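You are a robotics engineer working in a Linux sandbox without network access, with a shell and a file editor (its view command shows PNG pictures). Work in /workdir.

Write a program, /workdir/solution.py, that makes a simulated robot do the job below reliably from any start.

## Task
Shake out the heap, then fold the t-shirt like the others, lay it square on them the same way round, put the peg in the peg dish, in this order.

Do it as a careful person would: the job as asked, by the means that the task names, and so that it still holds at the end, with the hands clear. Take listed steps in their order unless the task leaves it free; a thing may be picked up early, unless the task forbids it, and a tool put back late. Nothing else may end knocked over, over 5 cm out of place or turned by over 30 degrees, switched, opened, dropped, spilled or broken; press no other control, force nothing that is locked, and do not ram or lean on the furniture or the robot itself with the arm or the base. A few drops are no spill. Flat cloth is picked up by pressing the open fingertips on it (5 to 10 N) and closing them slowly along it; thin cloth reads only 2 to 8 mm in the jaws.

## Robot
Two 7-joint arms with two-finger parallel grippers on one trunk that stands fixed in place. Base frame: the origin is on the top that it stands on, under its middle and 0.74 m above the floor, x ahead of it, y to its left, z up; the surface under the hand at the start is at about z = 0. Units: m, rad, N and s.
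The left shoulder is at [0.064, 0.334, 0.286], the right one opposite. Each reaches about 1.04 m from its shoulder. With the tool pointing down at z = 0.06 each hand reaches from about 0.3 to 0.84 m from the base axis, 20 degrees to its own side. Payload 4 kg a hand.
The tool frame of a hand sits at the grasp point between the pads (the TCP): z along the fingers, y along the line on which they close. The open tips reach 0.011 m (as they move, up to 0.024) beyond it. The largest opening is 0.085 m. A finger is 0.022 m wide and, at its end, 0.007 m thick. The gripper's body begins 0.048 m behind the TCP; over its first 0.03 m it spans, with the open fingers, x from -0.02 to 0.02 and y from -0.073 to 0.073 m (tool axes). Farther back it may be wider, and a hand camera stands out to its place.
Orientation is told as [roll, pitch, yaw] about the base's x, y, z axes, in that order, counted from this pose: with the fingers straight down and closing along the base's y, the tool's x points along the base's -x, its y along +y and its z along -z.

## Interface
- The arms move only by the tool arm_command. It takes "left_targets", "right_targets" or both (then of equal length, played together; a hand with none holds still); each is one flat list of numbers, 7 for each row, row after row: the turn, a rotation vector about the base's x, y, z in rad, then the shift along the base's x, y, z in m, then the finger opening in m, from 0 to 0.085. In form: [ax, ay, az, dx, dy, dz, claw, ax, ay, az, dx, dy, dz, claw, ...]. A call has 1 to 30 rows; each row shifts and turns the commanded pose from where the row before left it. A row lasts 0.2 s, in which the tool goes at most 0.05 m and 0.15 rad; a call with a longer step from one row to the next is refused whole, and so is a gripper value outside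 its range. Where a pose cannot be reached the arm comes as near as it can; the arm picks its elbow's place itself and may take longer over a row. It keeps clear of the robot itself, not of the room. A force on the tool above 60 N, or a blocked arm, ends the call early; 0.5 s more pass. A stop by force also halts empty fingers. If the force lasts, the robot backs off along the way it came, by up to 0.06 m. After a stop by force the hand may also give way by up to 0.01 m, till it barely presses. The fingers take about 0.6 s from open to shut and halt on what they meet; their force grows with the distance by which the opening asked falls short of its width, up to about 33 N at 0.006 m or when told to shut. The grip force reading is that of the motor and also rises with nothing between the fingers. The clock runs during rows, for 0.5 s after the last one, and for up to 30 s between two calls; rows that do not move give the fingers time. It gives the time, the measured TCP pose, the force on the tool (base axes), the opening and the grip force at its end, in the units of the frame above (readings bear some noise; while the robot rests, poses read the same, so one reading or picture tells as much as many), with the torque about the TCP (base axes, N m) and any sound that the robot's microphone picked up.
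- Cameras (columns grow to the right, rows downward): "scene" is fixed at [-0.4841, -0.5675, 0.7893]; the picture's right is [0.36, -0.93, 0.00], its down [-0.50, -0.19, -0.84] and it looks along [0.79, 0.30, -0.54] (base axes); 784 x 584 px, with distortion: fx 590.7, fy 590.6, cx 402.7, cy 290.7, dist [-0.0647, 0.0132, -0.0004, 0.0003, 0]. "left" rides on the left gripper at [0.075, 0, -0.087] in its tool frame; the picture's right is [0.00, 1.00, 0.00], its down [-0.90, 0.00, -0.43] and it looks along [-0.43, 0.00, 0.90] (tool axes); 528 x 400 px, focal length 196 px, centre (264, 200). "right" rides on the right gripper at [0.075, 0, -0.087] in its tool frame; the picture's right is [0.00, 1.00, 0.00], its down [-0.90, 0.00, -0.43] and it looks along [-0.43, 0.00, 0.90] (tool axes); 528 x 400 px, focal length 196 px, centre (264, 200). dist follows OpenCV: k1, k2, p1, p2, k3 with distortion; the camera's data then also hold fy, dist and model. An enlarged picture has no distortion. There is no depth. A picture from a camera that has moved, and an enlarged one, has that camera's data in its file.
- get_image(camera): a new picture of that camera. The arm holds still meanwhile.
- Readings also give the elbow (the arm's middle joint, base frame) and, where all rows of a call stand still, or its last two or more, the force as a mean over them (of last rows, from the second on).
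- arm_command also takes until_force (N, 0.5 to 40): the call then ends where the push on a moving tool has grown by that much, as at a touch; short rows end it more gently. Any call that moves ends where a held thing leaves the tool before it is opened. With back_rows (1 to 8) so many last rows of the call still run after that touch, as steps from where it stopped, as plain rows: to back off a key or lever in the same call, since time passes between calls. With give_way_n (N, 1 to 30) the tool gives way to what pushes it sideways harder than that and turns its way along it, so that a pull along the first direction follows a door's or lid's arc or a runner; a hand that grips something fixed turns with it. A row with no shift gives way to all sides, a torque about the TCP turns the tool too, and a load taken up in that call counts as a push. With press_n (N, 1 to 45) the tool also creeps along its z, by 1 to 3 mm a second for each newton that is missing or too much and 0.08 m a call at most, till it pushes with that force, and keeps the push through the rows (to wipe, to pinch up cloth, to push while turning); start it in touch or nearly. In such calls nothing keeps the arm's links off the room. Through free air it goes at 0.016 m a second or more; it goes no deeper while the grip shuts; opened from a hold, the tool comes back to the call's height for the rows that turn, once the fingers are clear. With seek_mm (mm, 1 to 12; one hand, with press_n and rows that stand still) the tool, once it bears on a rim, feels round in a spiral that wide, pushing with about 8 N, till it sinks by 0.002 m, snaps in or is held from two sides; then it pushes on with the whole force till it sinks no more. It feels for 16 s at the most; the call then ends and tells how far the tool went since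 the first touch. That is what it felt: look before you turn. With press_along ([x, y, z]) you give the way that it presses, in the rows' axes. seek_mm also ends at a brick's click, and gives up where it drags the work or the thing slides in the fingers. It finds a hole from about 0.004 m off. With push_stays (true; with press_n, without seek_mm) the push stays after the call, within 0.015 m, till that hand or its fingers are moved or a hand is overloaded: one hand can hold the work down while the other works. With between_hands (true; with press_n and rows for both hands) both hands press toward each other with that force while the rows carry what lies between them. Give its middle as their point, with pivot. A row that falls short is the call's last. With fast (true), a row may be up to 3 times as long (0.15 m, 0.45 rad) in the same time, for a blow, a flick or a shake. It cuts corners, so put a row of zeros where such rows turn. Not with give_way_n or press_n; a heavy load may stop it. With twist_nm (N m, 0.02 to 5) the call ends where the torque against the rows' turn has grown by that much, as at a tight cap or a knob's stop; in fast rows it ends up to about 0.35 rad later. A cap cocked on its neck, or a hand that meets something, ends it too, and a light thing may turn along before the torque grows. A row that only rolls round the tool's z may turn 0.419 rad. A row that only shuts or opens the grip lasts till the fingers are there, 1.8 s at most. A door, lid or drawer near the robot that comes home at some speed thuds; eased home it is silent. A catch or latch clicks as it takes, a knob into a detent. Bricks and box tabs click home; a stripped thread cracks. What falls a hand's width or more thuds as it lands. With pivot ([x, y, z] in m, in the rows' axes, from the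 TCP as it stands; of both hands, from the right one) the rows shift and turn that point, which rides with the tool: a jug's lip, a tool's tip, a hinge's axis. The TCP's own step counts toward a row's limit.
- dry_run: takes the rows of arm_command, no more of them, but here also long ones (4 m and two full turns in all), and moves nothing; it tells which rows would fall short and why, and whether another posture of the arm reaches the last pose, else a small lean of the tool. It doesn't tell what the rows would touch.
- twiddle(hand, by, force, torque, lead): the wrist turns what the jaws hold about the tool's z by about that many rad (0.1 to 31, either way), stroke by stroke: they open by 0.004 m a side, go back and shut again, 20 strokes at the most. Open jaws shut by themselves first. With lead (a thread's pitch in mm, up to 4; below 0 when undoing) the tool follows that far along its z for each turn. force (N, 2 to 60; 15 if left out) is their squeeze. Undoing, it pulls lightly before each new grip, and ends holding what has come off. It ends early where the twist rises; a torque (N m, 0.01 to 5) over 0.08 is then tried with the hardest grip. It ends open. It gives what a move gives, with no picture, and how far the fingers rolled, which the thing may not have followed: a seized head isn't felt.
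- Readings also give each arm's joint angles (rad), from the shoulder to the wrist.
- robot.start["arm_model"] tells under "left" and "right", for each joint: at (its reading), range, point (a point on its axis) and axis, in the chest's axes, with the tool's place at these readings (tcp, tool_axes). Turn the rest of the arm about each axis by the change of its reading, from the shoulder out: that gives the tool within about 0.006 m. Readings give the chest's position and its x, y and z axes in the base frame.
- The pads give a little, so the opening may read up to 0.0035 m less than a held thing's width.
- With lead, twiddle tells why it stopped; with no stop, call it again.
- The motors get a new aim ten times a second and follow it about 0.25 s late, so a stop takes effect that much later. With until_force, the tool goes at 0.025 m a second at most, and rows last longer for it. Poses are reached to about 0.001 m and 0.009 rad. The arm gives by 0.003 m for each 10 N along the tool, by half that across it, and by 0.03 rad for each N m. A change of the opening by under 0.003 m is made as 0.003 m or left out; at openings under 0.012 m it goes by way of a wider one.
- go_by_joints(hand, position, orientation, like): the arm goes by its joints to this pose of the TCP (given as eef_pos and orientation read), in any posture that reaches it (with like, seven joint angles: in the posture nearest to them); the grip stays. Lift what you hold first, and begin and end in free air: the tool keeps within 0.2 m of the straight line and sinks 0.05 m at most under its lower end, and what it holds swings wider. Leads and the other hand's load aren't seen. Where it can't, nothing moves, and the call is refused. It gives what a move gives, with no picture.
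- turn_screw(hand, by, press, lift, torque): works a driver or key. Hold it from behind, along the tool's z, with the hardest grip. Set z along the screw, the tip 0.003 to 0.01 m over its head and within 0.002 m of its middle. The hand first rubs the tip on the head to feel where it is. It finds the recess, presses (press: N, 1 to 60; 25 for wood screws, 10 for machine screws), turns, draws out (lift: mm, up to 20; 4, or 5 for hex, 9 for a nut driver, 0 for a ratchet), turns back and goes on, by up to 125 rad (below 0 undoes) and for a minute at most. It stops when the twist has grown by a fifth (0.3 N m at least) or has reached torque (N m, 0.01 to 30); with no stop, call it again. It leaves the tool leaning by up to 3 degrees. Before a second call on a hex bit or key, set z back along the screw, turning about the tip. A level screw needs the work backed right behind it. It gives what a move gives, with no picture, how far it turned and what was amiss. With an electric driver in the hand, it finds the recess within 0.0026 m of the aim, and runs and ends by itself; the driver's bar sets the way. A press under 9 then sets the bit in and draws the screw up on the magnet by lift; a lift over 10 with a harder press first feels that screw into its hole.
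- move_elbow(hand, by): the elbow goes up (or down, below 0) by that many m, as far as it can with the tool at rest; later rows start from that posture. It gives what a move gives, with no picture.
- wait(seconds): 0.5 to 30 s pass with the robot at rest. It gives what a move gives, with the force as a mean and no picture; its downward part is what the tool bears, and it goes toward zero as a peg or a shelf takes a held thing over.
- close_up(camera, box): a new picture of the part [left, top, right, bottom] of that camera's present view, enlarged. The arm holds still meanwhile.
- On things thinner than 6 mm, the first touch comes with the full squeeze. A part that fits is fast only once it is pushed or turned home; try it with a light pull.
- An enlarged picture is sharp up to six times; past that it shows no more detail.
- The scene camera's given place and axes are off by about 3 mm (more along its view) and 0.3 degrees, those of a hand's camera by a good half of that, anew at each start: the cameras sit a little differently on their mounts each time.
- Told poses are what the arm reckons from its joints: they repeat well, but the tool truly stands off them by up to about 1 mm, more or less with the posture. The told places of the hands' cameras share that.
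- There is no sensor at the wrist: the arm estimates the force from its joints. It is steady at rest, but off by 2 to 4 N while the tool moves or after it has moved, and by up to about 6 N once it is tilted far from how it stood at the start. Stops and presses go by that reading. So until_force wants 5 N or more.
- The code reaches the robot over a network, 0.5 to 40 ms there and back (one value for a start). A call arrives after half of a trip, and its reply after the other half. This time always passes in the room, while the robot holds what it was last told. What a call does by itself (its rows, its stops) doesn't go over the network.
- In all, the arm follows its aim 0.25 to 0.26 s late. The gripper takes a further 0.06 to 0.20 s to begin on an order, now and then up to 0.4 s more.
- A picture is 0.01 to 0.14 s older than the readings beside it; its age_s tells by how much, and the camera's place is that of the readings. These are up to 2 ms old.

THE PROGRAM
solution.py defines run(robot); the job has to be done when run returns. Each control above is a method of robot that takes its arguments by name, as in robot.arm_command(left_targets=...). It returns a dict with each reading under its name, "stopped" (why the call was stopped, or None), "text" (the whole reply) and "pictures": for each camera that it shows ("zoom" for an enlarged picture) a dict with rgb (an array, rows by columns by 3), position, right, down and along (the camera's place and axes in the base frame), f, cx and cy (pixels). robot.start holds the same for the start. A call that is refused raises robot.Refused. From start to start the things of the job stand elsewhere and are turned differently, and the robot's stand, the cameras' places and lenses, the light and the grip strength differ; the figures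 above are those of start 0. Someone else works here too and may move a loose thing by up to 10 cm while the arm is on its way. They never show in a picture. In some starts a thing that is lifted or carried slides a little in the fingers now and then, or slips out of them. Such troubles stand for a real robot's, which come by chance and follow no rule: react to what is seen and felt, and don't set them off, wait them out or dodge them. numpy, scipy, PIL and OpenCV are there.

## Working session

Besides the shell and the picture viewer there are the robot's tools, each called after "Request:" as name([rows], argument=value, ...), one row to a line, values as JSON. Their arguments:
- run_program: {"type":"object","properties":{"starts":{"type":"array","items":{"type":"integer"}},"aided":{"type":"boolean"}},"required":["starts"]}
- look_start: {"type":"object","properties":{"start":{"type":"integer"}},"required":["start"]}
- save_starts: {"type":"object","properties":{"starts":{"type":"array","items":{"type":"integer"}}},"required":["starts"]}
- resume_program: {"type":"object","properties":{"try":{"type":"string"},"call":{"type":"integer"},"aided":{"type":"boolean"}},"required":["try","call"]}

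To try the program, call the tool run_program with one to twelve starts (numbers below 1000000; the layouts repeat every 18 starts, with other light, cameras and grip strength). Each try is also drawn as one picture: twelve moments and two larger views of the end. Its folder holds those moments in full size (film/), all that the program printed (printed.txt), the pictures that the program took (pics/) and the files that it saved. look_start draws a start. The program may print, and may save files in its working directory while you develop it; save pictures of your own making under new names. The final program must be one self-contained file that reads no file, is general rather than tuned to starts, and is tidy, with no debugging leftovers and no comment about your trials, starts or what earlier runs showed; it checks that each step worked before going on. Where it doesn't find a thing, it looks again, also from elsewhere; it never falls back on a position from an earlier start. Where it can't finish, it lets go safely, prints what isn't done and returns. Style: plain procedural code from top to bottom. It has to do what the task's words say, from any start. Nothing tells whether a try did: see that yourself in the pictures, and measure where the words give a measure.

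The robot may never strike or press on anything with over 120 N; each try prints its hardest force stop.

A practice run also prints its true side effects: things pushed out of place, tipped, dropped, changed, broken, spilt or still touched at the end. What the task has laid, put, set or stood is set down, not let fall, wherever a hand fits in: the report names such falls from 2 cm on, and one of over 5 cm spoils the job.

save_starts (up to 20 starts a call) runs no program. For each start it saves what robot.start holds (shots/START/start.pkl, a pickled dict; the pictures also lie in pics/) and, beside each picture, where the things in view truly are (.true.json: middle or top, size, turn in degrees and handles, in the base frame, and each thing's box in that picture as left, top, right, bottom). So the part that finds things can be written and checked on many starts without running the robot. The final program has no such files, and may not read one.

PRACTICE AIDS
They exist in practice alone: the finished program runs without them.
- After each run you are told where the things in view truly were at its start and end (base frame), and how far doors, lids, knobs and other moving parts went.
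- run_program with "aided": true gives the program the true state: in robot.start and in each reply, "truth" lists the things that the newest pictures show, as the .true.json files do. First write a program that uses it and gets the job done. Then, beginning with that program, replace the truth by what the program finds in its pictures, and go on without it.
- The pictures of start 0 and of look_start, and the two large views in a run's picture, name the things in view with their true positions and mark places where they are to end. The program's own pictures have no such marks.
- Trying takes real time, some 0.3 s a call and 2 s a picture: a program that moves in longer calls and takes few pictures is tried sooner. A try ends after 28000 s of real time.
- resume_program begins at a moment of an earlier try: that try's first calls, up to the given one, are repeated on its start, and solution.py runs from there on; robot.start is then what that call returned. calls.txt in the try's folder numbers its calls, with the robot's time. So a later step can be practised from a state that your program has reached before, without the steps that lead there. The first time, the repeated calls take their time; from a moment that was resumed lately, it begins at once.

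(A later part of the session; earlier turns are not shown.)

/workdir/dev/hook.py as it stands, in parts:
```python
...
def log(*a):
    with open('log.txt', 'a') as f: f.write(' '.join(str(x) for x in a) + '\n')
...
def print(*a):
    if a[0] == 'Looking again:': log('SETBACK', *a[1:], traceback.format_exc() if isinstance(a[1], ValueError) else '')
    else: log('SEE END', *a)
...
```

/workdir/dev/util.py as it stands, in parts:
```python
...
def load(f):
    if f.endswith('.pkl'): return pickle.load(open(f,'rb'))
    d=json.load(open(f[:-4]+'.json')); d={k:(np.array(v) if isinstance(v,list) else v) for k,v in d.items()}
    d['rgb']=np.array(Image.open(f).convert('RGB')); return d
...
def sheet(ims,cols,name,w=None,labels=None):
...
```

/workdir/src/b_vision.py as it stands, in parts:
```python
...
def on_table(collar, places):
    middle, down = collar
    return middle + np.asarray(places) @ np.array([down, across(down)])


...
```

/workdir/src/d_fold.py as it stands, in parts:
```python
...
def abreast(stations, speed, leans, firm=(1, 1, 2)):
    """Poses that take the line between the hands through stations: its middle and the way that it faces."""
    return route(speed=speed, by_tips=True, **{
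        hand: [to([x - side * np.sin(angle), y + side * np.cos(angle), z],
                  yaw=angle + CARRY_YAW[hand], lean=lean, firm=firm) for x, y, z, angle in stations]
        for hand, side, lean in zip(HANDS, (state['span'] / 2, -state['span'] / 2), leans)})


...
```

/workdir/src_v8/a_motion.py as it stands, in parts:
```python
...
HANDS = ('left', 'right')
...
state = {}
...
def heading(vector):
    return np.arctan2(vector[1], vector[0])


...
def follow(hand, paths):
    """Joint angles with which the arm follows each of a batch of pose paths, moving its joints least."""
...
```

View /workdir/v/a.png

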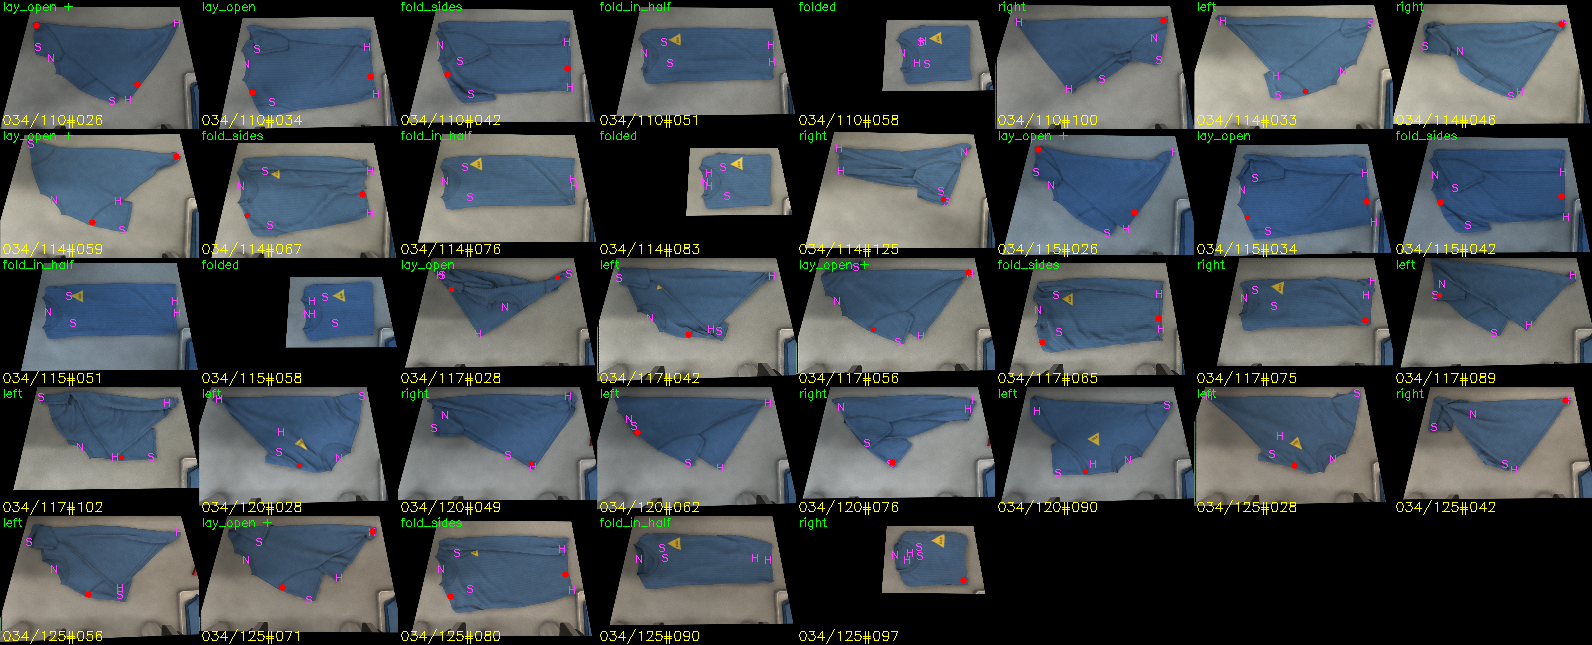

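```bash
cd /workdir && python dev/big.py 0.0016 4 034 110#51 114#76 115#51 117#65 117#75 125#80 125#90 110#58 114#83 115#58 125#97; cp v/a.png v/b.png; grep -h -B1 -A3 "^#7[5] " runs/034_start117/log.txt | tail -3; grep -A6 "^#75 " runs/034_start117/log.txt | grep SEE;  grep -A6 "^#97 " runs/034_start125/log.txt | grep SEE
python - <<'P'
import sys; sys.path.insert(0,'/workdir/dev'); from util import *
ims=[];nm=[]
for s in (110,114,115):
    R=f'/workdir/runs/034_start{s}'
    fs=sorted(glob.glob(R+'/q*.jpg')+glob.glob(R+'/p*square*z.pkl'),key=lambda f:os.path.basename(f)[1:4])
    ims+=[np.array(Image.open(f))[150:584,210:784] if f.endswith('jpg') else load(f)['rgb'] for f in fs[1:]]; nm+=[str(s)+os.path.basename(f)[:-4] for f in fs[1:]]
sheet(ims,4,'/workdir/v/a.png',470,nm)
P
```

```text
110#51 L=0.675 flaw=0.011 off=0.006 -144/134 -134/136 -136/137 -131/133 -131/129 top 0.029
114#76 L=0.678 flaw=0.020 off=-0.006 -141/125 -127/129 -127/129 -123/129 -126/118 top 0.028
115#51 L=0.679 flaw=0.023 off=-0.007 -141/125 -129/133 -132/134 -130/132 -132/128 top 0.03
117#65 L=0.653 flaw=0.044 off=0.016 -187/173 -178/181 -176/181 -168/167 -160/156 top 0.037
125#80 L=0.661 flaw=0.048 off=0.030 -191/190 -186/187 -185/184 -180/175 -165/157 top 0.036
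125#90 L=0.690 flaw=0.023 off=0.004 -148/134 -134/134 -126/124 -118/126 -120/110 top 0.047
110#58 L=0.362 flaw=0.009 off=0.003 -148/132 -147/149 -139/142 -139/139 -141/138 top 0.037
114#83 L=0.357 flaw=0.015 off=-0.007 -142/127 -141/143 -136/134 -131/129 -130/130 top 0.04
115#58 L=0.364 flaw=0.011 off=-0.007 -146/137 -142/142 -136/135 -134/135 -135/134 top 0.037
     T {'centre': [0.423, -0.111, 0.01], 'top_z': 0.034, 'own_corners': [[0.448, -0.441, 0.005], [0.518, -0.475, 0.002], [0.394, 0.026, 0.001], [0.474, 0.124, 0.017]], 'lies_open': 0.47, 'neck': [0.431, 0.183, 0.002]}
SEE area 0.161 collar None
#76 [2734s t=203.3 cpu=0.08] arm_command keep_at>stack_shirt>advance>hang_again>pinch rows=10 stop=None 
SEE area 0.161 collar None
SEE area 0.095 collar None
```

View /workdir/v/b.png

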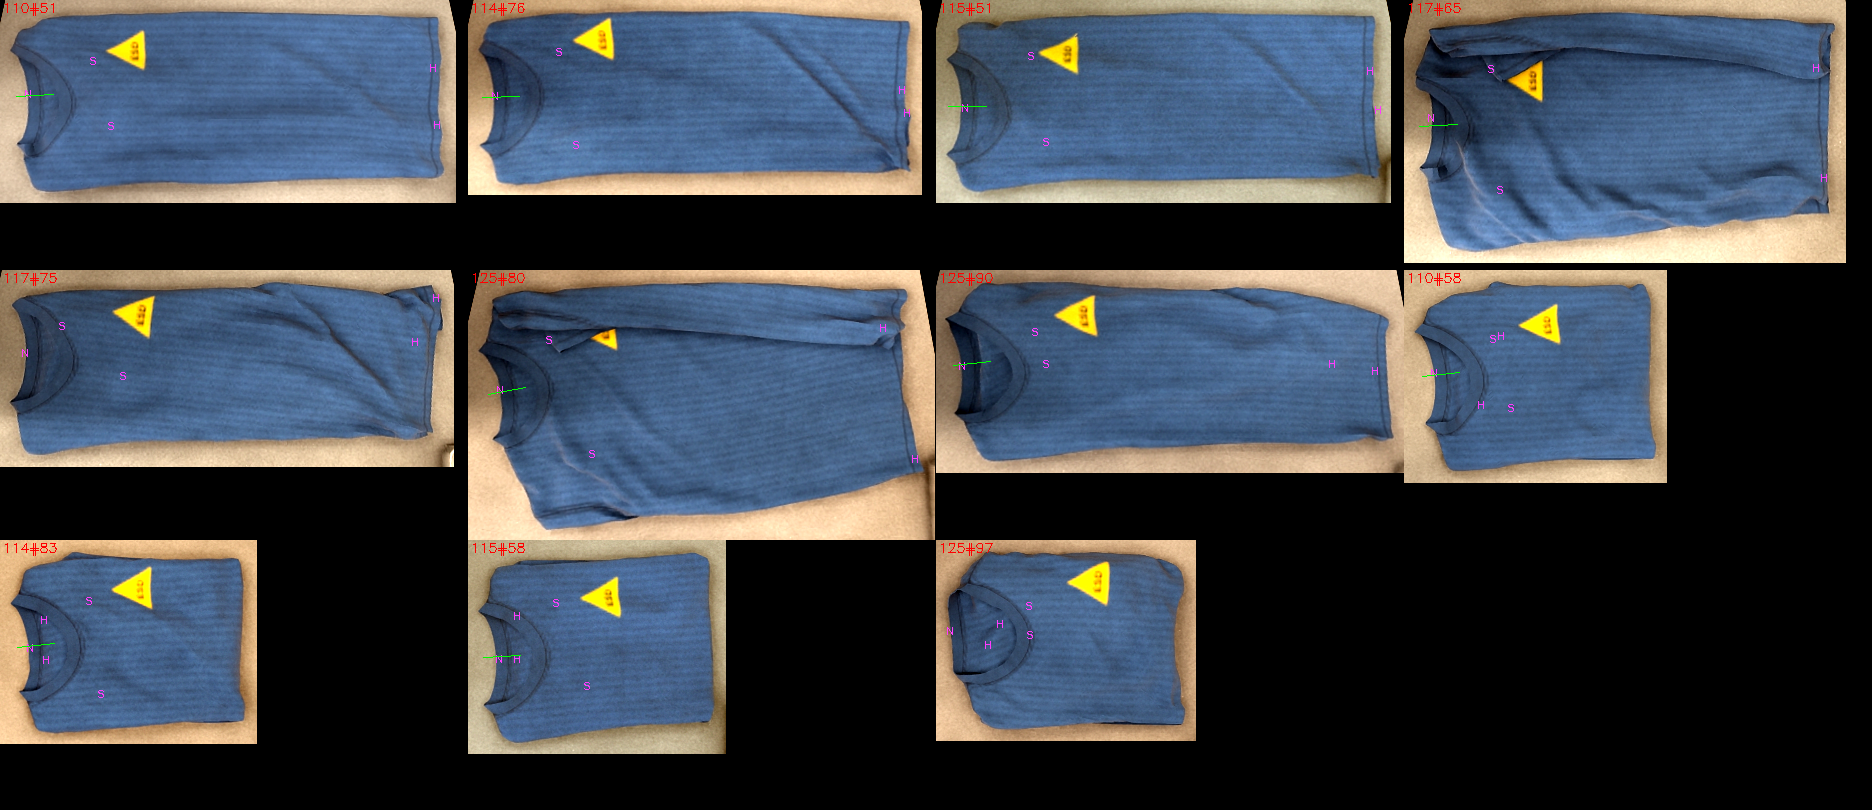

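View /workdir/v/a.png

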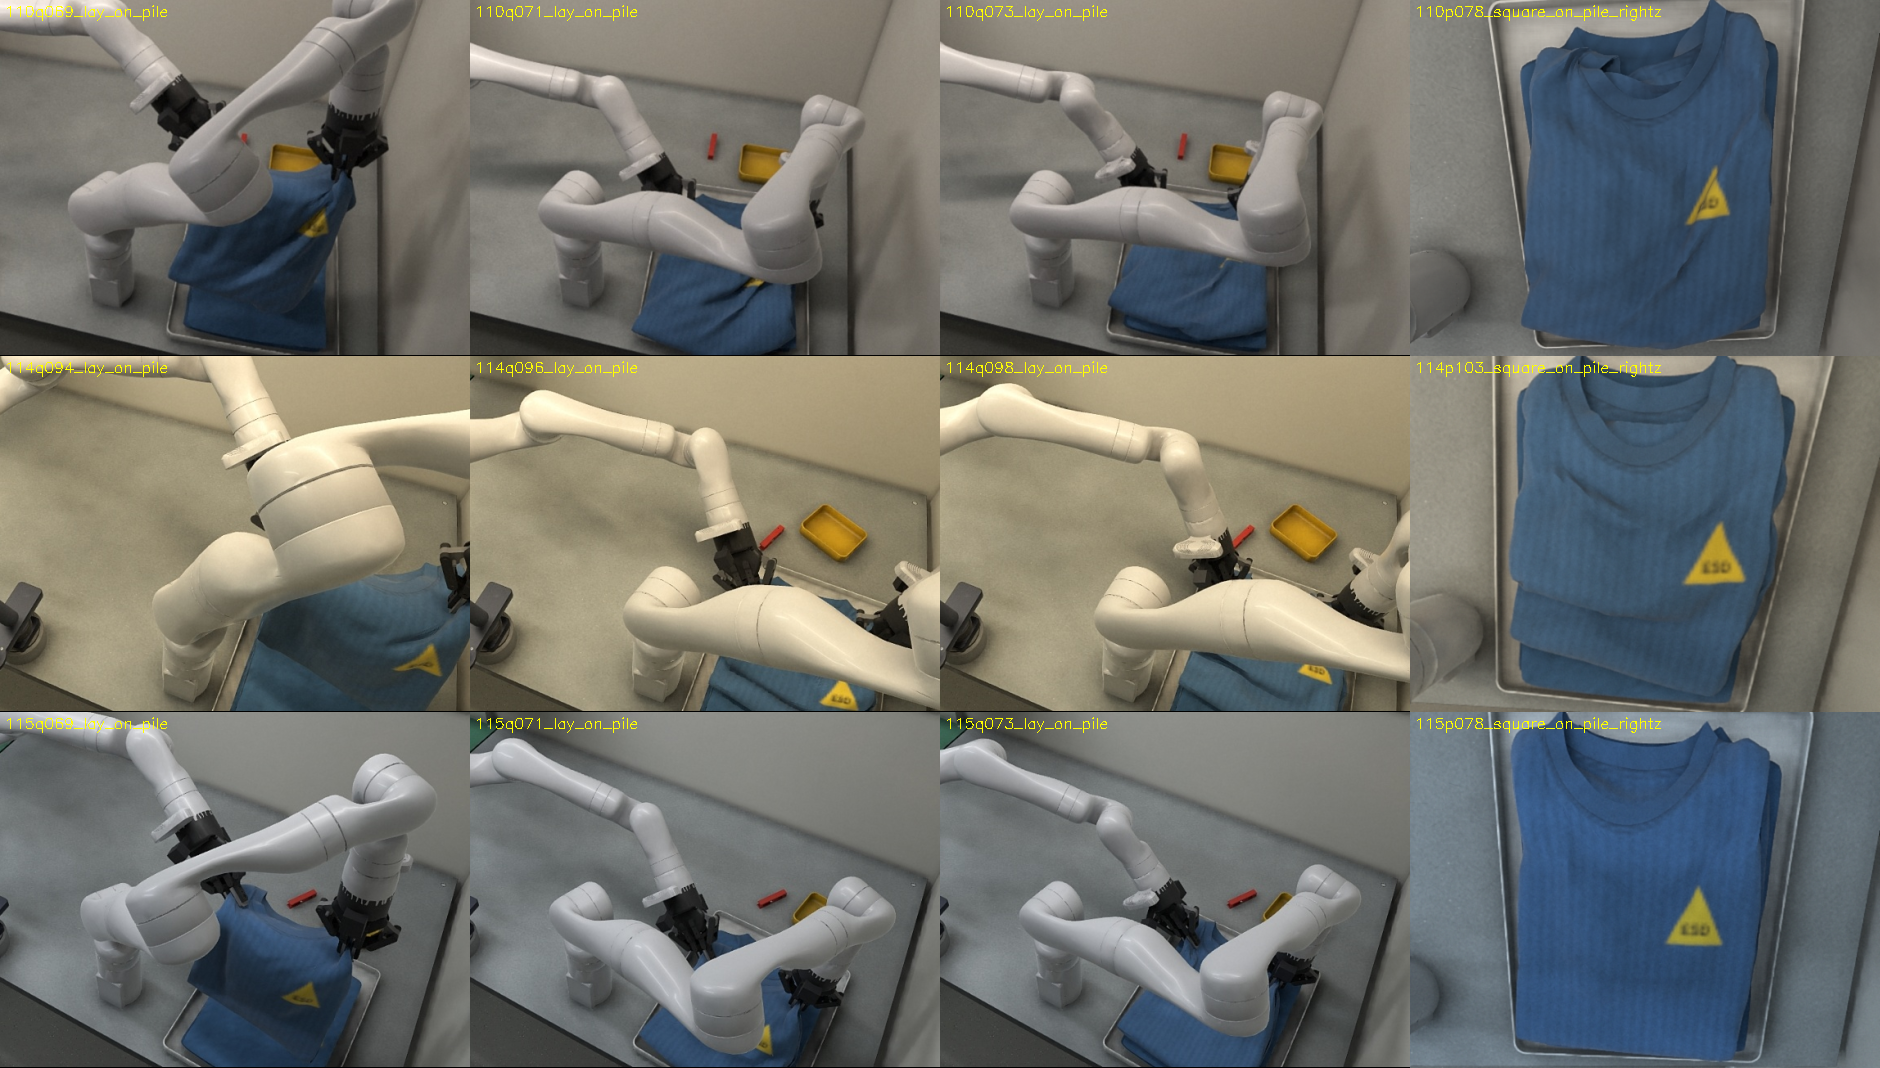

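```bash
cd /workdir && for r in 033_start90 034_start110 034_start114 034_start115; do echo == $r; grep PILE runs/$r/log.txt; grep -A2 -E "lift_folded|lay_on_pile" runs/$r/log.txt | grep -v -E "^--|get_image|T \{|^SEE" | sed -E 's/\[[0-9]+s t=([0-9.]+) cpu=([0-9.]+)\] arm_command [a-z_>]*(lift_folded|lay_on_pile)/t=\1 cpu=\2 /; s/stop=None//; s/F=.*w=/w=/; s/f=[0-9.]+//; s/ +/ /g' | awk '/^#/{printf "\n%s",$0; next}{printf " |%s",$0}' | tail -6 | cut -c1-260; echo; done
```

```text
== 033_start90
#64 t=162.6 cpu=0.00 >pinch rows=9  | l [ 0.36 -0.19 0.034] o=[ 0.16 -0.19] w=0.0065 q=[ 0.96 0.86 -0.19 1.56 0.4 0.52 0.09]  | r [ 0.544 -0.171 0.034] o=[-0.13 -0.02] w=0.0081 q=[-0.24 1.28 -1.27 1.43 1.13 1.41 0.59]
#65 t=165.9 cpu=0.08 rows=10  | l [ 0.357 -0.294 0.371] o=[ 0.39 -0.3 ] w=0.0059 q=[ 1.08 0.65 -0.4 0.9 0.6 1.25 1.07]  | r [ 0.47 -0.458 0.373] o=[-0.01 0.04] w=0.0077 q=[-1.05 0.71 -1.57 1.27 0.69 1.79 0.3 ]
#67 t=169.5 cpu=0.14 rows=10  | l [ 0.122 -0.552 0.385] o=[-0.44 -0.81] w=0.0059 q=[ 1.03 1.13 -1.09 0.61 0.18 0.7 1.87]  | r [ 0.108 -0.754 0.4 ] o=[-0.05 -0.08] w=0.0077 q=[-2.21 0.67 -1.66 1.29 0.8 1.83 0.73]
#69 t=172.4 cpu=0.18 rows=8  | l [ 0.182 -0.553 0.119] o=[-0.43 -0.74] w=0.0056 q=[ 0.99 1.48 -1.1 0.58 0.23 0.66 2.16]  | r [ 0.168 -0.758 0.131] o=[-0.04 0.08] w=0.0077 q=[-2. 1.03 -1.35 1.67 0.98 1.4 0.45]
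#71 t=173.8 cpu=0.05 rows=4  | l [ 0.252 -0.557 0.079] o=[-0.12 -0.72] w=0.0056 q=[ 1.07 1.4 -0.77 0.58 0.41 0.55 1.94]  | r [ 0.246 -0.76 0.086] o=[-0. 0.06] w=0.0077 q=[-1.82 1.11 -1.29 1.65 1.05 1.3 0.32]
#74 t=176.9 cpu=0.05 >sweep_off>sweep_off rows=8  | l [ 0.252 -0.496 0.127] o=[-0.1 -0.7] w=0.0295 q=[ 0.97 1.17 -0.68 0.95 0.42 0.45 1.8 ]  | r [ 0.245 -0.786 0.135] o=[0.01 0.06] w=0.0295 q=[-1.83 1.06 -1.33 1.52 0.99 1.4 0.42]

== 034_start110
PILE (array([ 0.351, -0.614]), array([-0.997, -0.076])) 0.35912650569531707
#66 t=181.3 cpu=0.00 >pinch rows=9  | l [ 0.369 -0.129 0.031] o=[ 0.15 -0.15] w=0.0064 q=[1. 0.78 0.01 1.7 0.09 0.44 0.44]  | r [ 0.55 -0.119 0.03 ] o=[-0.14 -0.01] w=0.0039 q=[-0.13 1.3 -1.25 1.33 1.1 1.41 0.52]
#67 t=183.7 cpu=0.06 rows=9  | l [ 0.357 -0.242 0.373] o=[ 0.39 -0.27] w=0.006 q=[ 1.17 0.51 -0.1 1.09 0.36 1.15 1.19]  | r [ 0.471 -0.4 0.377] o=[-0.02 0.03] w=0.0039 q=[-0.94 0.67 -1.54 1.29 0.65 1.78 0.17]
#69 t=186.4 cpu=0.11 rows=10  | l [ 0.129 -0.523 0.389] o=[-0.42 -0.76] w=0.006 q=[ 1.02 1.05 -1. 0.63 0.18 0.82 1.72]  | r [ 0.134 -0.721 0.4 ] o=[-0.07 -0.07] w=0.0039 q=[-2.16 0.71 -1.8 1.36 0.83 1.9 0.65]
#71 t=188.9 cpu=0.18 rows=8  | l [ 0.188 -0.52 0.12 ] o=[-0.47 -0.65] w=0.0055 q=[ 0.98 1.43 -1.01 0.55 0.19 0.84 2.01]  | r [ 0.197 -0.718 0.129] o=[-0.08 0.09] w=0.0039 q=[-1.93 1.08 -1.45 1.75 1.03 1.48 0.35]
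#73 t=190.4 cpu=0.06 rows=4  | l [ 0.266 -0.514 0.08 ] o=[-0.15 -0.61] w=0.0055 q=[ 1.04 1.35 -0.73 0.59 0.37 0.74 1.83]  | r [ 0.274 -0.712 0.086] o=[-0.01 0.08] w=0.0039 q=[-1.77 1.15 -1.39 1.74 1.1 1.36 0.22]
#75 t=192.8 cpu=0.06 >sweep_off rows=8  | l [ 0.262 -0.454 0.13 ] o=[-0.11 -0.58] w=0.0297 q=[ 0.96 1.12 -0.67 0.94 0.39 0.65 1.7 ]  | r [ 0.276 -0.739 0.136] o=[-0.02 0.07] w=0.0299 q=[-1.76 1.1 -1.43 1.6 1.03 1.47 0.32]

== 034_start114
PILE (array([ 0.342, -0.58 ]), array([-1.   ,  0.029])) 0.35816841146668005
#91 t=252.3 cpu=0.00 >pinch rows=9  | l [ 0.374 -0.083 0.032] o=[ 0.15 -0.11] w=0.0076 q=[ 0.94 0.75 -0.02 1.78 0.16 0.44 0.47]  | r [ 0.561 -0.077 0.032] o=[-0.12 0.01] w=0.0083 q=[-0.01 1.23 -1.08 1.24 0.94 1.31 0.57]
#92 t=255.4 cpu=0.05 rows=9  | l [ 0.359 -0.195 0.373] o=[ 0.39 -0.26] w=0.0072 q=[ 1.06 0.41 -0.2 1.25 0.42 1.1 1.16]  | r [ 0.474 -0.361 0.375] o=[-0.05 0.04] w=0.0079 q=[-0.81 0.55 -1.27 1.28 0.46 1.71 0.25]
#94 t=258.2 cpu=0.12 rows=10  | l [ 0.151 -0.465 0.387] o=[-0.6 -0.64] w=0.0068 q=[ 0.92 1.09 -1.03 0.57 -0.03 1.09 1.9 ]  | r [ 0.134 -0.668 0.4 ] o=[-0.11 0.04] w=0.0076 q=[-2.21 0.37 -1.36 1.4 0.42 1.75 0.86]
#96 t=261.7 cpu=0.20 rows=8  | l [ 0.212 -0.469 0.119] o=[-0.64 -0.58] w=0.0065 q=[ 0.89 1.49 -1.02 0.48 -0.01 1.08 2.23]  | r [ 0.192 -0.674 0.129] o=[-0.07 0.21] w=0.0076 q=[-1.86 0.81 -1.07 1.78 0.65 1.23 0.53]
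#98 t=263.2 cpu=0.05 rows=3  | l [ 0.265 -0.471 0.083] o=[-0.21 -0.49] w=0.0065 q=[ 1.03 1.31 -0.66 0.56 0.26 0.94 1.97]  | r [ 0.254 -0.673 0.086] o=[-0. 0.13] w=0.0076 q=[-1.73 0.86 -1.02 1.86 0.75 1.02 0.36]
#100 t=266.3 cpu=0.05 >sweep_off rows=9  | l [ 0.268 -0.411 0.131] o=[-0.21 -0.46] w=0.0302 q=[ 0.92 1.13 -0.67 0.84 0.26 0.91 1.92]  | r [ 0.254 -0.7 0.136] o=[0.01 0.12] w=0.0295 q=[-1.77 0.81 -1.09 1.73 0.68 1.15 0.46]

== 034_start115
PILE (array([ 0.341, -0.652]), array([-1.   ,  0.015])) 0.357196607379583
#66 t=176.7 cpu=0.00 >pinch rows=9  | l [ 0.37 -0.188 0.032] o=[ 0.16 -0.18] w=0.0084 q=[ 1.09 0.85 0.06 1.54 -0. 0.51 0.44]  | r [ 0.556 -0.172 0.032] o=[-0.13 -0.02] w=0.0084 q=[-0.24 1.3 -1.26 1.38 1.13 1.42 0.61]
#67 t=179.3 cpu=0.07 rows=10  | l [ 0.356 -0.292 0.371] o=[ 0.39 -0.3 ] w=0.0076 q=[ 1.25 0.62 -0. 0.91 0.3 1.19 1.22]  | r [ 0.47 -0.457 0.376] o=[-0.01 0.04] w=0.0076 q=[-1.04 0.7 -1.55 1.26 0.69 1.8 0.29]
#69 t=182.8 cpu=0.13 rows=10  | l [ 0.129 -0.535 0.388] o=[-0.44 -0.79] w=0.0076 q=[ 1.04 1.05 -0.85 0.64 -0.1 0.76 1.96]  | r [ 0.118 -0.741 0.399] o=[-0.06 -0.07] w=0.0076 q=[-2.18 0.7 -1.72 1.31 0.82 1.87 0.67]
#71 t=186.2 cpu=0.23 rows=8  | l [ 0.186 -0.54 0.119] o=[-0.44 -0.7 ] w=0.0076 q=[ 1. 1.41 -0.86 0.58 -0.06 0.72 2.24]  | r [ 0.174 -0.746 0.13 ] o=[-0.06 0.1 ] w=0.0076 q=[-1.98 1.08 -1.41 1.68 1.01 1.47 0.39]
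#73 t=187.7 cpu=0.06 rows=4  | l [ 0.264 -0.541 0.079] o=[-0.13 -0.69] w=0.0076 q=[ 1.08 1.34 -0.56 0.6 0.12 0.6 2.05]  | r [ 0.258 -0.746 0.086] o=[0. 0.07] w=0.0076 q=[-1.81 1.14 -1.34 1.68 1.08 1.33 0.25]
#75 t=190.6 cpu=0.06 >sweep_off rows=8  | l [ 0.266 -0.48 0.129] o=[-0.09 -0.67] w=0.0305 q=[ 1. 1.11 -0.52 0.96 0.13 0.48 1.98]  | r [ 0.259 -0.772 0.134] o=[-0. 0.06] w=0.0297 q=[-1.8 1.1 -1.39 1.54 1.03 1.45 0.34]
```

```bash
cd /workdir && python - <<'P'
import sys; sys.path.insert(0,'/workdir/dev'); from util import *
ims=[];nm=[]
for s in (110,114,115):
    R=f'/workdir/runs/034_start{s}'
    fs=sorted(glob.glob(R+'/q*.jpg'))
    ims+=[np.array(Image.open(f))[60:584,160:784] for f in fs[:3]]; nm+=[str(s)+os.path.basename(f)[:-4] for f in fs[:3]]
sheet(ims,3,'/workdir/v/a.png',624,nm)
P
```

```text
(no output)
```

View /workdir/v/a.png

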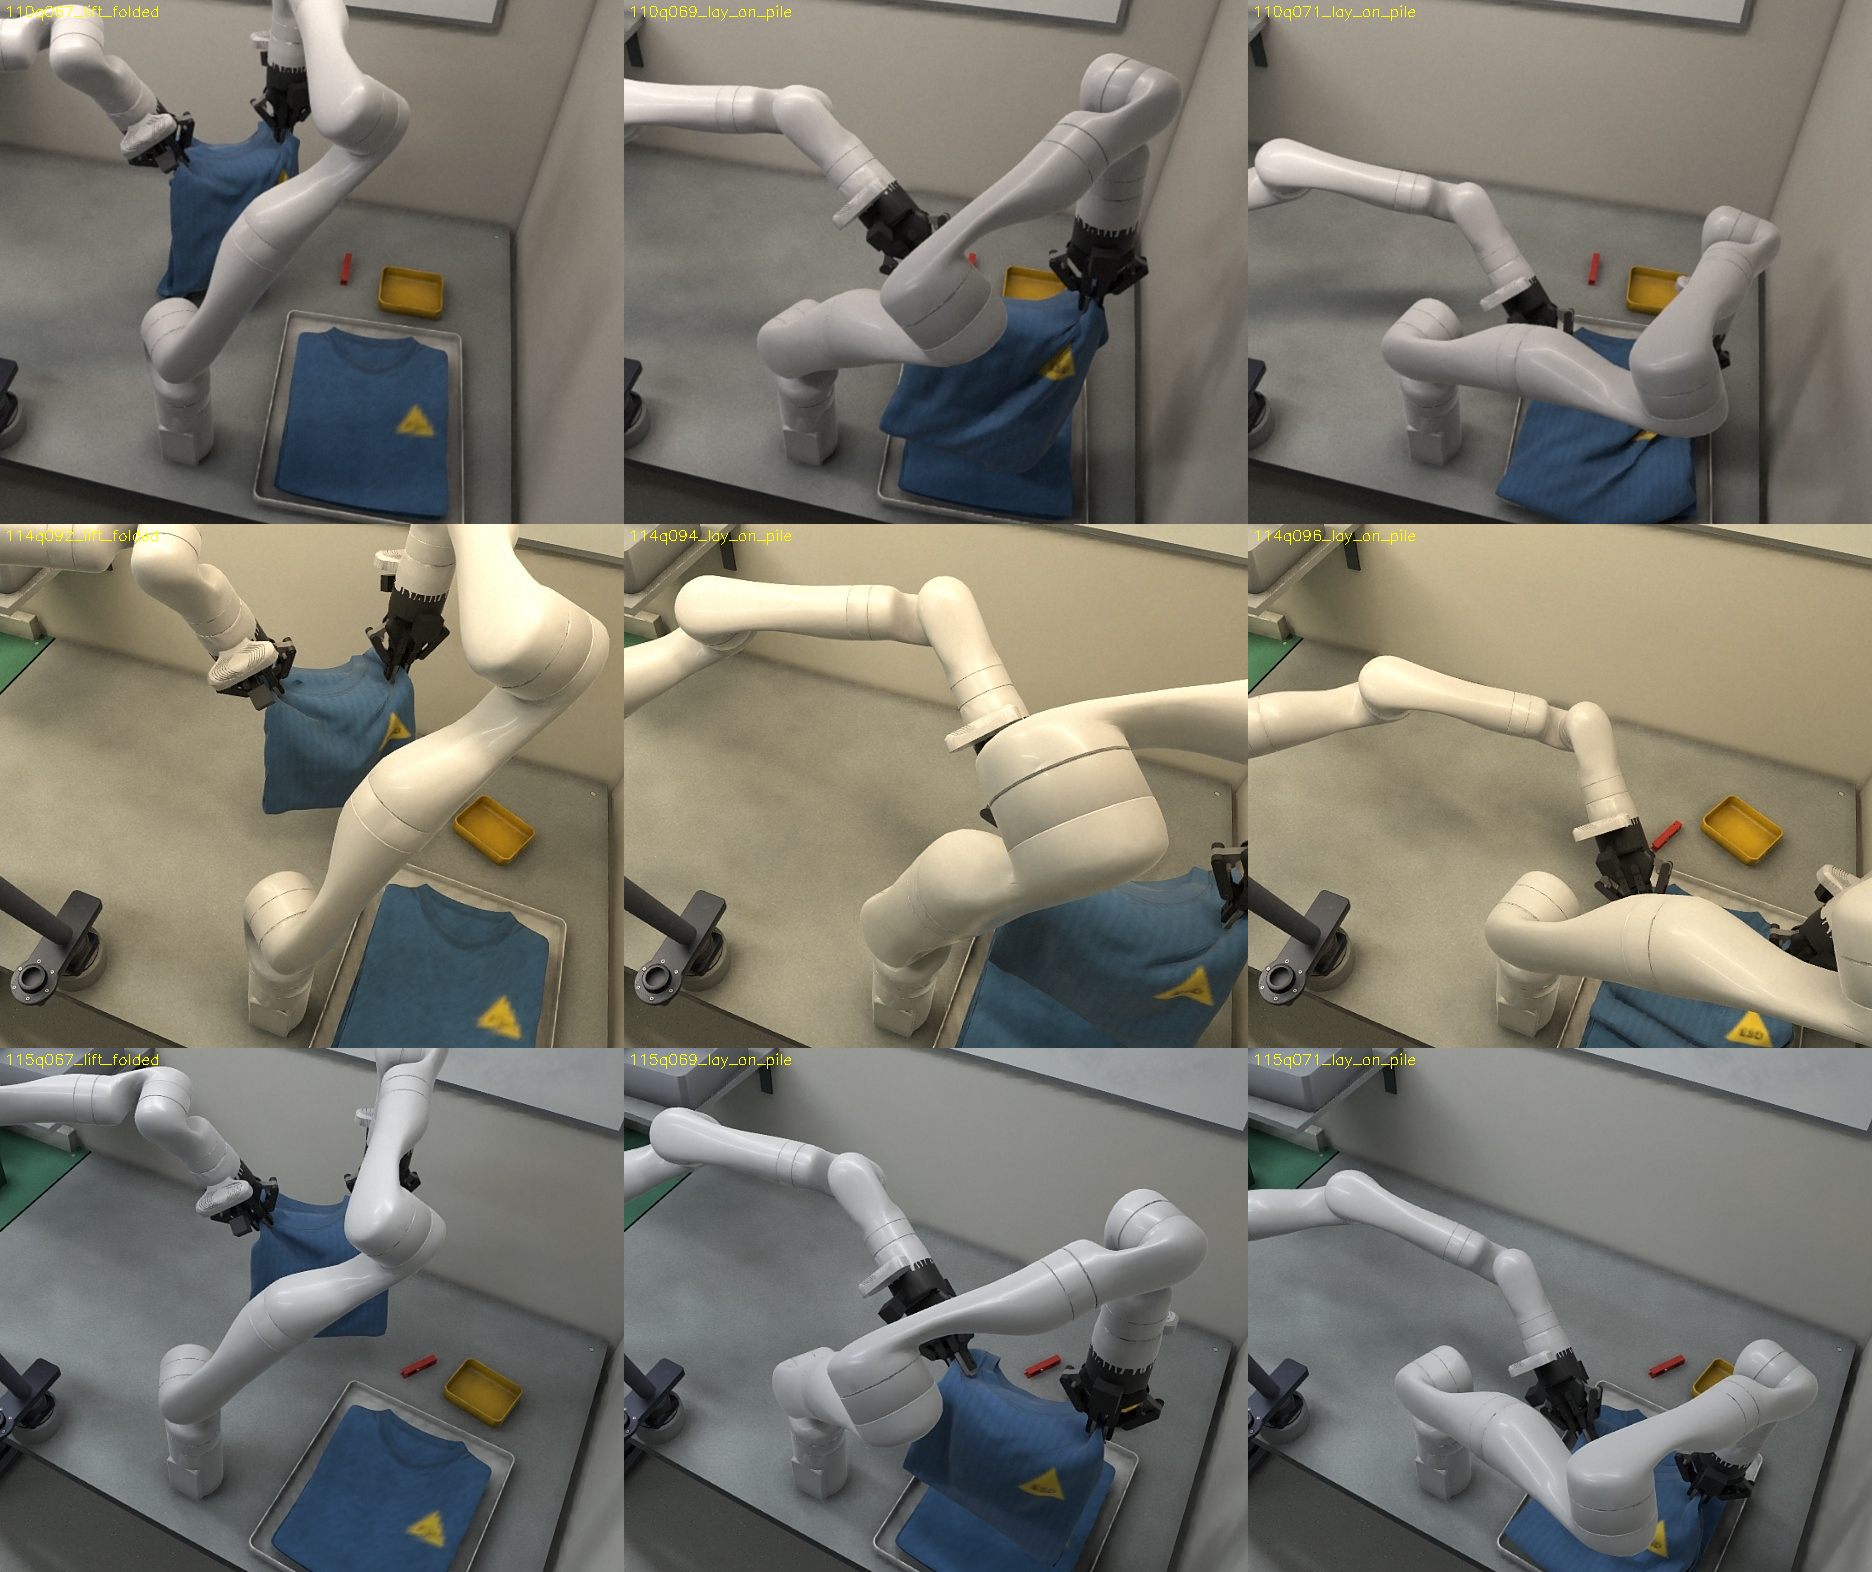

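```bash
cd /workdir && for r in 031_start90 032_start90 033_start90 034_start110 034_start114 034_start115; do echo == $r; grep -A2 -E "lift_folded>pinch" runs/$r/log.txt | grep -E "^ +[lr] " | sed -E 's/q=.*//; s/ +/ /g' | paste - - | cut -c1-220;  grep -E "^#" runs/$r/log.txt | grep lay_on_pile | sed -E 's/.*t=([0-9.]+) cpu=([0-9.]+)\] ([a-z_]+) [a-z_>]* ?(rows=[0-9]+)?.*/\1(\2) \3 \4/' | tr '\n' ';'; echo; done; grep -E "^ *(69|70|71|72)[ :.]" runs/034_start110/calls.txt | cut -c1-700
```

```text
== 031_start90
 l [ 0.343 -0.183 0.025] o=[ 0.14 -0.17] F=[-1.4, -0.1, 6.5] w=0.0608 f=1.7 	 r [ 0.576 -0.18 0.025] o=[-0.14 -0.02] F=[-0.7, -3.8, 9.2] w=0.0605 f=2.7 
 l [ 0.365 -0.184 0.031] o=[ 0.14 -0.17] F=[-2.8, -0.5, 5.3] w=0.0071 f=37.1 	 r [ 0.554 -0.18 0.033] o=[-0.14 -0.01] F=[3.0, -2.0, 10.7] w=0.0084 f=29.9 
169.7(0.15) arm_command rows=10;172.3(0.24) arm_command rows=8;174.5(0.07) arm_command rows=4;177.7(0.07) arm_command rows=9;
== 032_start90
 l [ 0.332 -0.187 0.025] o=[ 0.15 -0.18] F=[-0.6, 1.3, 6.6] w=0.0608 f=1.7 	 r [ 0.564 -0.166 0.025] o=[-0.13 -0.03] F=[-1.3, -2.0, 12.1] w=0.0605 f=3.1 
 l [ 0.356 -0.186 0.032] o=[ 0.16 -0.18] F=[0.2, -0.1, 5.6] w=0.0077 f=36.8 	 r [ 0.542 -0.168 0.033] o=[-0.13 -0.03] F=[0.7, -2.0, 12.8] w=0.0084 f=40.8 
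163.1(0.24) arm_command rows=10;166.5(0.22) arm_command rows=9;167.9(0.05) arm_command rows=4;0.0(0.02) get_image ;171.1(0.04) arm_command rows=9;
== 033_start90
 l [ 0.336 -0.192 0.025] o=[ 0.16 -0.19] F=[-0.1, 1.2, 7.1] w=0.0605 f=1.1 	 r [ 0.566 -0.169 0.025] o=[-0.14 -0.02] F=[-1.0, -0.4, 11.0] w=0.0608 f=2.8 
 l [ 0.36 -0.19 0.034] o=[ 0.16 -0.19] F=[0.9, -0.3, 7.4] w=0.0065 f=34.5 	 r [ 0.544 -0.171 0.034] o=[-0.13 -0.02] F=[-0.5, 0.9, 13.8] w=0.0081 f=42.3 
169.5(0.14) arm_command rows=10;172.4(0.18) arm_command rows=8;173.8(0.05) arm_command rows=4;0.0(0.02) get_image ;176.9(0.05) arm_command rows=8;
== 034_start110
 l [ 0.343 -0.13 0.025] o=[ 0.14 -0.16] F=[-2.2, 2.6, 9.0] w=0.0605 f=1.6 	 r [ 0.574 -0.119 0.023] o=[-0.13 -0.01] F=[-2.0, -1.3, 10.6] w=0.0612 f=2.1 
 l [ 0.369 -0.129 0.031] o=[ 0.15 -0.15] F=[-2.3, 2.1, 8.6] w=0.0064 f=27.9 	 r [ 0.55 -0.119 0.03 ] o=[-0.14 -0.01] F=[-1.1, -1.7, 8.0] w=0.0039 f=34.4 
186.4(0.11) arm_command rows=10;188.9(0.18) arm_command rows=8;190.4(0.06) arm_command rows=4;192.8(0.06) arm_command rows=8;
== 034_start114
 l [ 0.353 -0.083 0.025] o=[ 0.15 -0.11] F=[0.6, 1.1, 9.6] w=0.0605 f=3.0 	 r [ 0.584 -0.079 0.024] o=[-0.13 0.01] F=[-0.9, 2.0, 7.9] w=0.0608 f=2.2 
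 l [ 0.374 -0.083 0.032] o=[ 0.15 -0.11] F=[-3.4, 1.3, 8.7] w=0.0076 f=38.8 	 r [ 0.561 -0.077 0.032] o=[-0.12 0.01] F=[0.8, 1.7, 10.4] w=0.0083 f=32.5 
258.2(0.12) arm_command rows=10;261.7(0.20) arm_command rows=8;263.2(0.05) arm_command rows=3;266.3(0.05) arm_command rows=9;
== 034_start115
 l [ 0.346 -0.188 0.025] o=[ 0.15 -0.19] F=[0.6, 1.3, 7.9] w=0.0608 f=1.2 	 r [ 0.578 -0.17 0.023] o=[-0.13 -0.02] F=[0.7, -2.2, 6.1] w=0.0608 f=1.9 
 l [ 0.37 -0.188 0.032] o=[ 0.16 -0.18] F=[-0.5, 1.1, 8.3] w=0.0084 f=22.5 	 r [ 0.556 -0.172 0.032] o=[-0.13 -0.02] F=[1.5, -2.1, 7.7] w=0.0084 f=19.3 
182.8(0.13) arm_command rows=10;186.2(0.23) arm_command rows=8;187.7(0.06) arm_command rows=4;190.6(0.06) arm_command rows=8;
69 186.4 s arm_command
70 186.4 s get_image
71 188.9 s arm_command
72 189.0 s get_image
```

```bash
cd /workdir && cat dev/mock.py | head -70; cat dev/ev.py | head -20; ls dev
```

```text
import sys; sys.path.insert(0,'/workdir/dev')
import kin, numpy as np, pickle, time
from scipy.spatial.transform import Rotation as Rot
class Mock:
    Refused=RuntimeError
    def __init__(s,n,G):
        s.start=pickle.load(open(f'/workdir/shots/{n}/start.pkl','rb')); s.G=G; s.t=0
        s.q={h:np.array(s.start[h+'_joint angles']) for h in ('left','right')}; s.g={h:0.085 for h in s.q}; s.worst=9
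    def reply(s):
        r=dict(t=s.t,stopped=None,text='')
        for h in s.q:
            t,R,_,_=kin.fk(h,s.q[h]); r[h+'_eef_pos']=t; r[h+'_orientation']=Rot.from_matrix(R@kin.R0).as_euler('xyz'); r[h+'_joint angles']=s.q[h].copy()
            r[h+'_grip_width']=max(s.g[h],0.003); r[h+'_wrist_force']=[0,0,0]; r[h+'_finger_force']=0
        return r
    def arm_command(s,left_targets=None,right_targets=None,fast=False,**kw):
        rows={h:np.reshape(v,(-1,7)) for h,v in (('left',left_targets),('right',right_targets)) if v}
        P={h:list(kin.fk(h,s.q[h])[:2]) for h in rows}; info={h:dict(err=0,room=9,j6=9,lim=9) for h in rows}; arm=post=9; t0=s.t
        for h in rows:
            assert len(rows[h])<=30
            assert np.linalg.norm(rows[h][:,:3],axis=1).max()<=(0.45 if fast else 0.15) and np.linalg.norm(rows[h][:,3:6],axis=1).max()<=(0.15 if fast else 0.05),rows[h]
        for i in range(len(next(iter(rows.values())))):
            dt=0.2
            for h in rows:
                r=rows[h][i]; q0=s.q[h]; s.g[h]=r[6]
                for k in range(3):
                    P[h]=[P[h][0]+r[3:6]/3,Rot.from_rotvec(r[:3]/3).as_matrix()@P[h][1]]; s.q[h],e=kin.ik(h,*P[h],s.q[h],20)
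                    I=info[h]; I['err']=max(I['err'],e); I['j6']=min(I['j6'],s.q[h][5]); I['lim']=min(I['lim'],(s.G['JOINT_LIMITS']-abs(s.q[h])).min())
                    I['room']=min(I['room'],s.G['room_clearance'](s.G['arm_spheres'](h,s.q[h][None],np.array([r[6]])))[0,:-1].min())
                dt=max(dt,abs(s.q[h]-q0).max()/1.2)
            a,b=kin.chain('left',s.q['left']),kin.chain('right',s.q['right'])
            arm=min(arm,min(kin.segd(a[i],a[i+1],b[j],b[j+1]) for i in range(5) for j in range(5)))
            s.t+=dt; post=min(post,(np.linalg.norm(s.G['arm_spheres']('left',s.q['left'][None],np.array([s.g['left']]))[0,4:,None]-s.G['POSTS'],axis=-1)-s.G['ARM_RADII'][4:,None]).min())
        s.t+=0.5
        r=s.reply()
        bad=post<0.08 or arm<0.125 or any(I['err']>0.003 or I['room']<0.012 or I['j6']<0.1 for I in info.values())
        r[('BAD ' if bad else 'ok ')+f'dt={s.t-t0:.1f} arm={arm:.3f} post={post:.3f}']={h:{k:round(float(v),3) for k,v in I.items()} for h,I in info.items()}
        return r
    def go_by_joints(s,hand,position,orientation,like):
        T=Rot.from_euler('xyz',orientation).as_matrix()@kin.R0; q,e=kin.ik(hand,np.array(position),T,like); d=abs(q-s.q[hand]).max(); s.t+=d/1.0+0.5; sp=s.G['arm_spheres'](hand,np.linspace(s.q[hand],q,15),np.full(15,0.085)); c=s.G['room_clearance'](sp).min(); s.q[hand]=q
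        r=s.reply(); r[f'ok swing {d:.2f} e={e:.3f} room={c:.3f} q={q.round(1)} tcpx={sp[:,-1,0].max():.2f} low={sp[:,-1,2].min():.2f}']=''; return r
    def move_elbow(s,hand,by):
        t,R,_,_=kin.fk(hand,s.q[hand]); E=lambda q:s.G['arm_frames'](hand,q[None])[0][0,3]; z=E(s.q[hand])[2]+by; q0=s.q[hand].copy()
        for i in range(300):
            P,A,tcp,_=s.G['arm_frames'](hand,s.q[hand][None]); J=np.c_[np.cross(A[0],tcp-P[0]),A[0]].T; n=np.linalg.svd(J)[2][-1]*0.02
            if (E(s.q[hand]+n)[2]-E(s.q[hand]-n)[2])*by<0: n=-n
            q=kin.ik(hand,t,R,s.q[hand]+n,10)[0]
            if (E(q)[2]-z)*by>0 or (abs(q)>s.G['JOINT_LIMITS']-0.02).any(): break
            s.q[hand]=q
        r=s.reply(); r[f'ok elbow {E(q0).round(2)} -> {E(s.q[hand]).round(2)} {s.q[hand].round(2)}']=''; return r
    def get_image(s,camera): return dict(s.reply(),pictures={camera:{}})
    def close_up(s,camera,box): return dict(s.reply(),pictures={'zoom':{}})
import sys; sys.path.insert(0,'/workdir/dev'); from util import *
exec(''.join(open('/workdir/src/'+f).read() for f in ('a_motion.py','b_vision.py','c_unfold.py','d_fold.py','f_job.py')))
np.set_printoptions(precision=3,suppress=True,linewidth=200)
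def dataset(pat='*'):
    out=[];last=None
    for f in sorted(glob.glob(f'/workdir/runs/{pat}/p*look_rightz.pkl')):
        p=load(f); T=p.get('truth'); state['corner']=p['corner']; state['tray']=p['corner']-[0.36,0.925]; state['setbacks']=0; state['layings']=1; m=shirt_mask(p)
        if m.sum()*CELL**2<0.06: continue
        if last is not None and (m^last).sum()<0.04*m.sum(): continue
        last=m; p['name']=f.split('/')[-2].replace('_start','/')+'#'+f.split('/p')[-1][:3]; p['mask']=m; out.append(p)
    return out
def tile(p,marks=(),res=0.0034,lines=()):
    w,e=p['corner']; x=(w-0.66,w); y=(e-1.02,e)
    im=top(p,0.005,x,y,res,grid=False)[:int(0.66/res),:int(1.016/res)].copy(); T=p.get('truth')
    q=lambda c:(int((y[1]-c[1])/res),int((x[1]-c[0])/res))
    if T:
        for k,c in zip('HHSSN',list(T['own_corners'])+[T['neck']]): cv2.putText(im,k,(q(c)[0]-3,q(c)[1]+3),0,0.35,(255,60,255))
    for c,col in marks: cv2.circle(im,q(c),3,col,-1)
    for l,col in lines: cv2.polylines(im,[np.array([q(c) for c in l])],False,col)
    cv2.putText(im,p['name'],(2,im.shape[0]-5),0,0.45,(255,255,0)); return im
base.py
big.py
chain.py
e1.py
e10.py
e2.py
e3.py
e4.py
e5.py
e6.py
e7.py
e8.py
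e9.py
ed.py
ev.py
f1.py
f2.py
f3.py
f4.py
g1.py
g2.py
g3.py
g4.py
g5.py
g6.py
hook.py
k1.py
kin.py
last.sh
lg.sh
looks.py
m1.py
m2.py
m3.py
m3.sh
m4.py
m4.sh
m5.py
m6.py
m7.py
m8.py
m8.sh
main1.py
main2.py
main3.py
mm.sh
mock.py
new.py
opt.py
pile.py
piles.py
qs.py
r.sh
show.py
snaps.py
story.py
t1.py
t2.py
t3.py
t4.py
t5.py
t6.py
t7.py
t8.py
t9.py
util.py
x.sh
x1.py
x2.py
x3.py
x4.py
```

```bash
cd /workdir && cat dev/m8.py dev/m8.sh; cat > dev/t10.py <<'E'
exec(open('/workdir/dev/ev.py').read())
import re
for R,n,pile in (('033_start90',67,([0.333,-0.667],[-1,0.02])),('034_start110',69,([0.351,-0.614],[-0.997,-0.076])),('034_start114',94,([0.342,-0.58],[-1,0.029])),('034_start115',69,([0.341,-0.652],[-1,0.015]))):
    state.update(pickle.load(open(f'/workdir/runs/{R}/s{n:03d}.st','rb'))); L=open(f'/workdir/runs/{R}/log.txt').read().split('\n'); i=next(k for k,l in enumerate(L) if l.startswith(f'#{n} '))
    Q=lambda l:np.array(re.search(r'q=\[(.*)\]',l)[1].split(),float)
    state['reply']={'left_joint angles':Q(L[i+1]),'right_joint angles':Q(L[i+2])}; pile=tuple(map(np.array,pile)); facing=heading(-pile[1])
    rear = min(pile[0][0] - np.interp(on_table(pile, [0.2, 0])[1], [-0.655, -0.57], [0.02, 0.14]), 0.225)
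    swing = [(0.21, 0.375), (0.21, 0.375), (0, 0.405), (0.003, 0.31), (0.01, 0.18), (0.06, 0.13)]
    p=abreast([(*on_table(pile,[rear-a,0]),z,facing) for a,z in swing],[0.6,1,0.6,1,1,1],[state[h][3:5] for h in HANDS],(0.5,1,2))
    print(R,round(rear,3))
    for h in HANDS:
        dense=np.concatenate([np.linspace(a,b,5)[1:] for a,b in zip(np.r_[[state[h]],p[h][:-1]],p[h])])
        q=follow(h,dense[None])[0][3::4]; d=np.diff(np.r_[[state['reply'][h+'_joint angles']],q],axis=0); print(' ',h,abs(d).max(1).round(2),abs(d).argmax(1)+1,q[-1].round(2))
E
python dev/t10.py
```

```text
s=open('/workdir/dev/m3.py').read()
exec(s[:s.index('def main(robot)')])
exec(open('/workdir/dev/'+sys.argv[3]+'.py').read()); VAR=int(sys.argv[4]); peek=view_tray
def main(robot):
    global PILE
    begin(robot); overview()
    A=np.array; wall,edge=state['corner']
    ax=(A([min(wall-0.085,0.6)-0.16,shelf_edge()+0.04]),A([0,-1.0]))
    border=on_table(ax,[[a,b] for a in np.arange(0,0.7,0.01) for b in (-0.135,0.135)])
    attempt(fold_in_half,ax,0.68,border); overview()
    PILE=(A([wall-0.385,edge-1.085+(0.02 if n in(5,) else 0)]),A([-1.0,0]))
    attempt(transfer,(ax[0]-[0,0.30],ax[1]))
run(Mock(n,globals()))
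for n in $1; do python dev/m8.py $n xxx $2 $3; echo == $n; grep -A20 EXC /tmp/mock/log.txt; grep -E "KNOT|BAD|!! ok|^#.*arm_command" /tmp/mock/log.txt | sed "s/'err': 0.0, //g; s/\[[0-9]*s t=.*arm_command//; s/stop=None//; s/[{}':]//g" | awk '/!!/{printf "%s",$0; next}{printf "\n%s",$0}' | sed 's/  */ /g' | grep -E "${4:-.}" | cut -c1-170; doneTraceback (most recent call last):
  File "/workdir/dev/t10.py", line 9, in <module>
    p=abreast([(*on_table(pile,[rear-a,0]),z,facing) for a,z in swing],[0.6,1,0.6,1,1,1],[state[h][3:5] for h in HANDS],(0.5,1,2))
  File "<string>", line 941, in abreast
  File "<string>", line 227, in route
Setback: the right arm has no clear way
```

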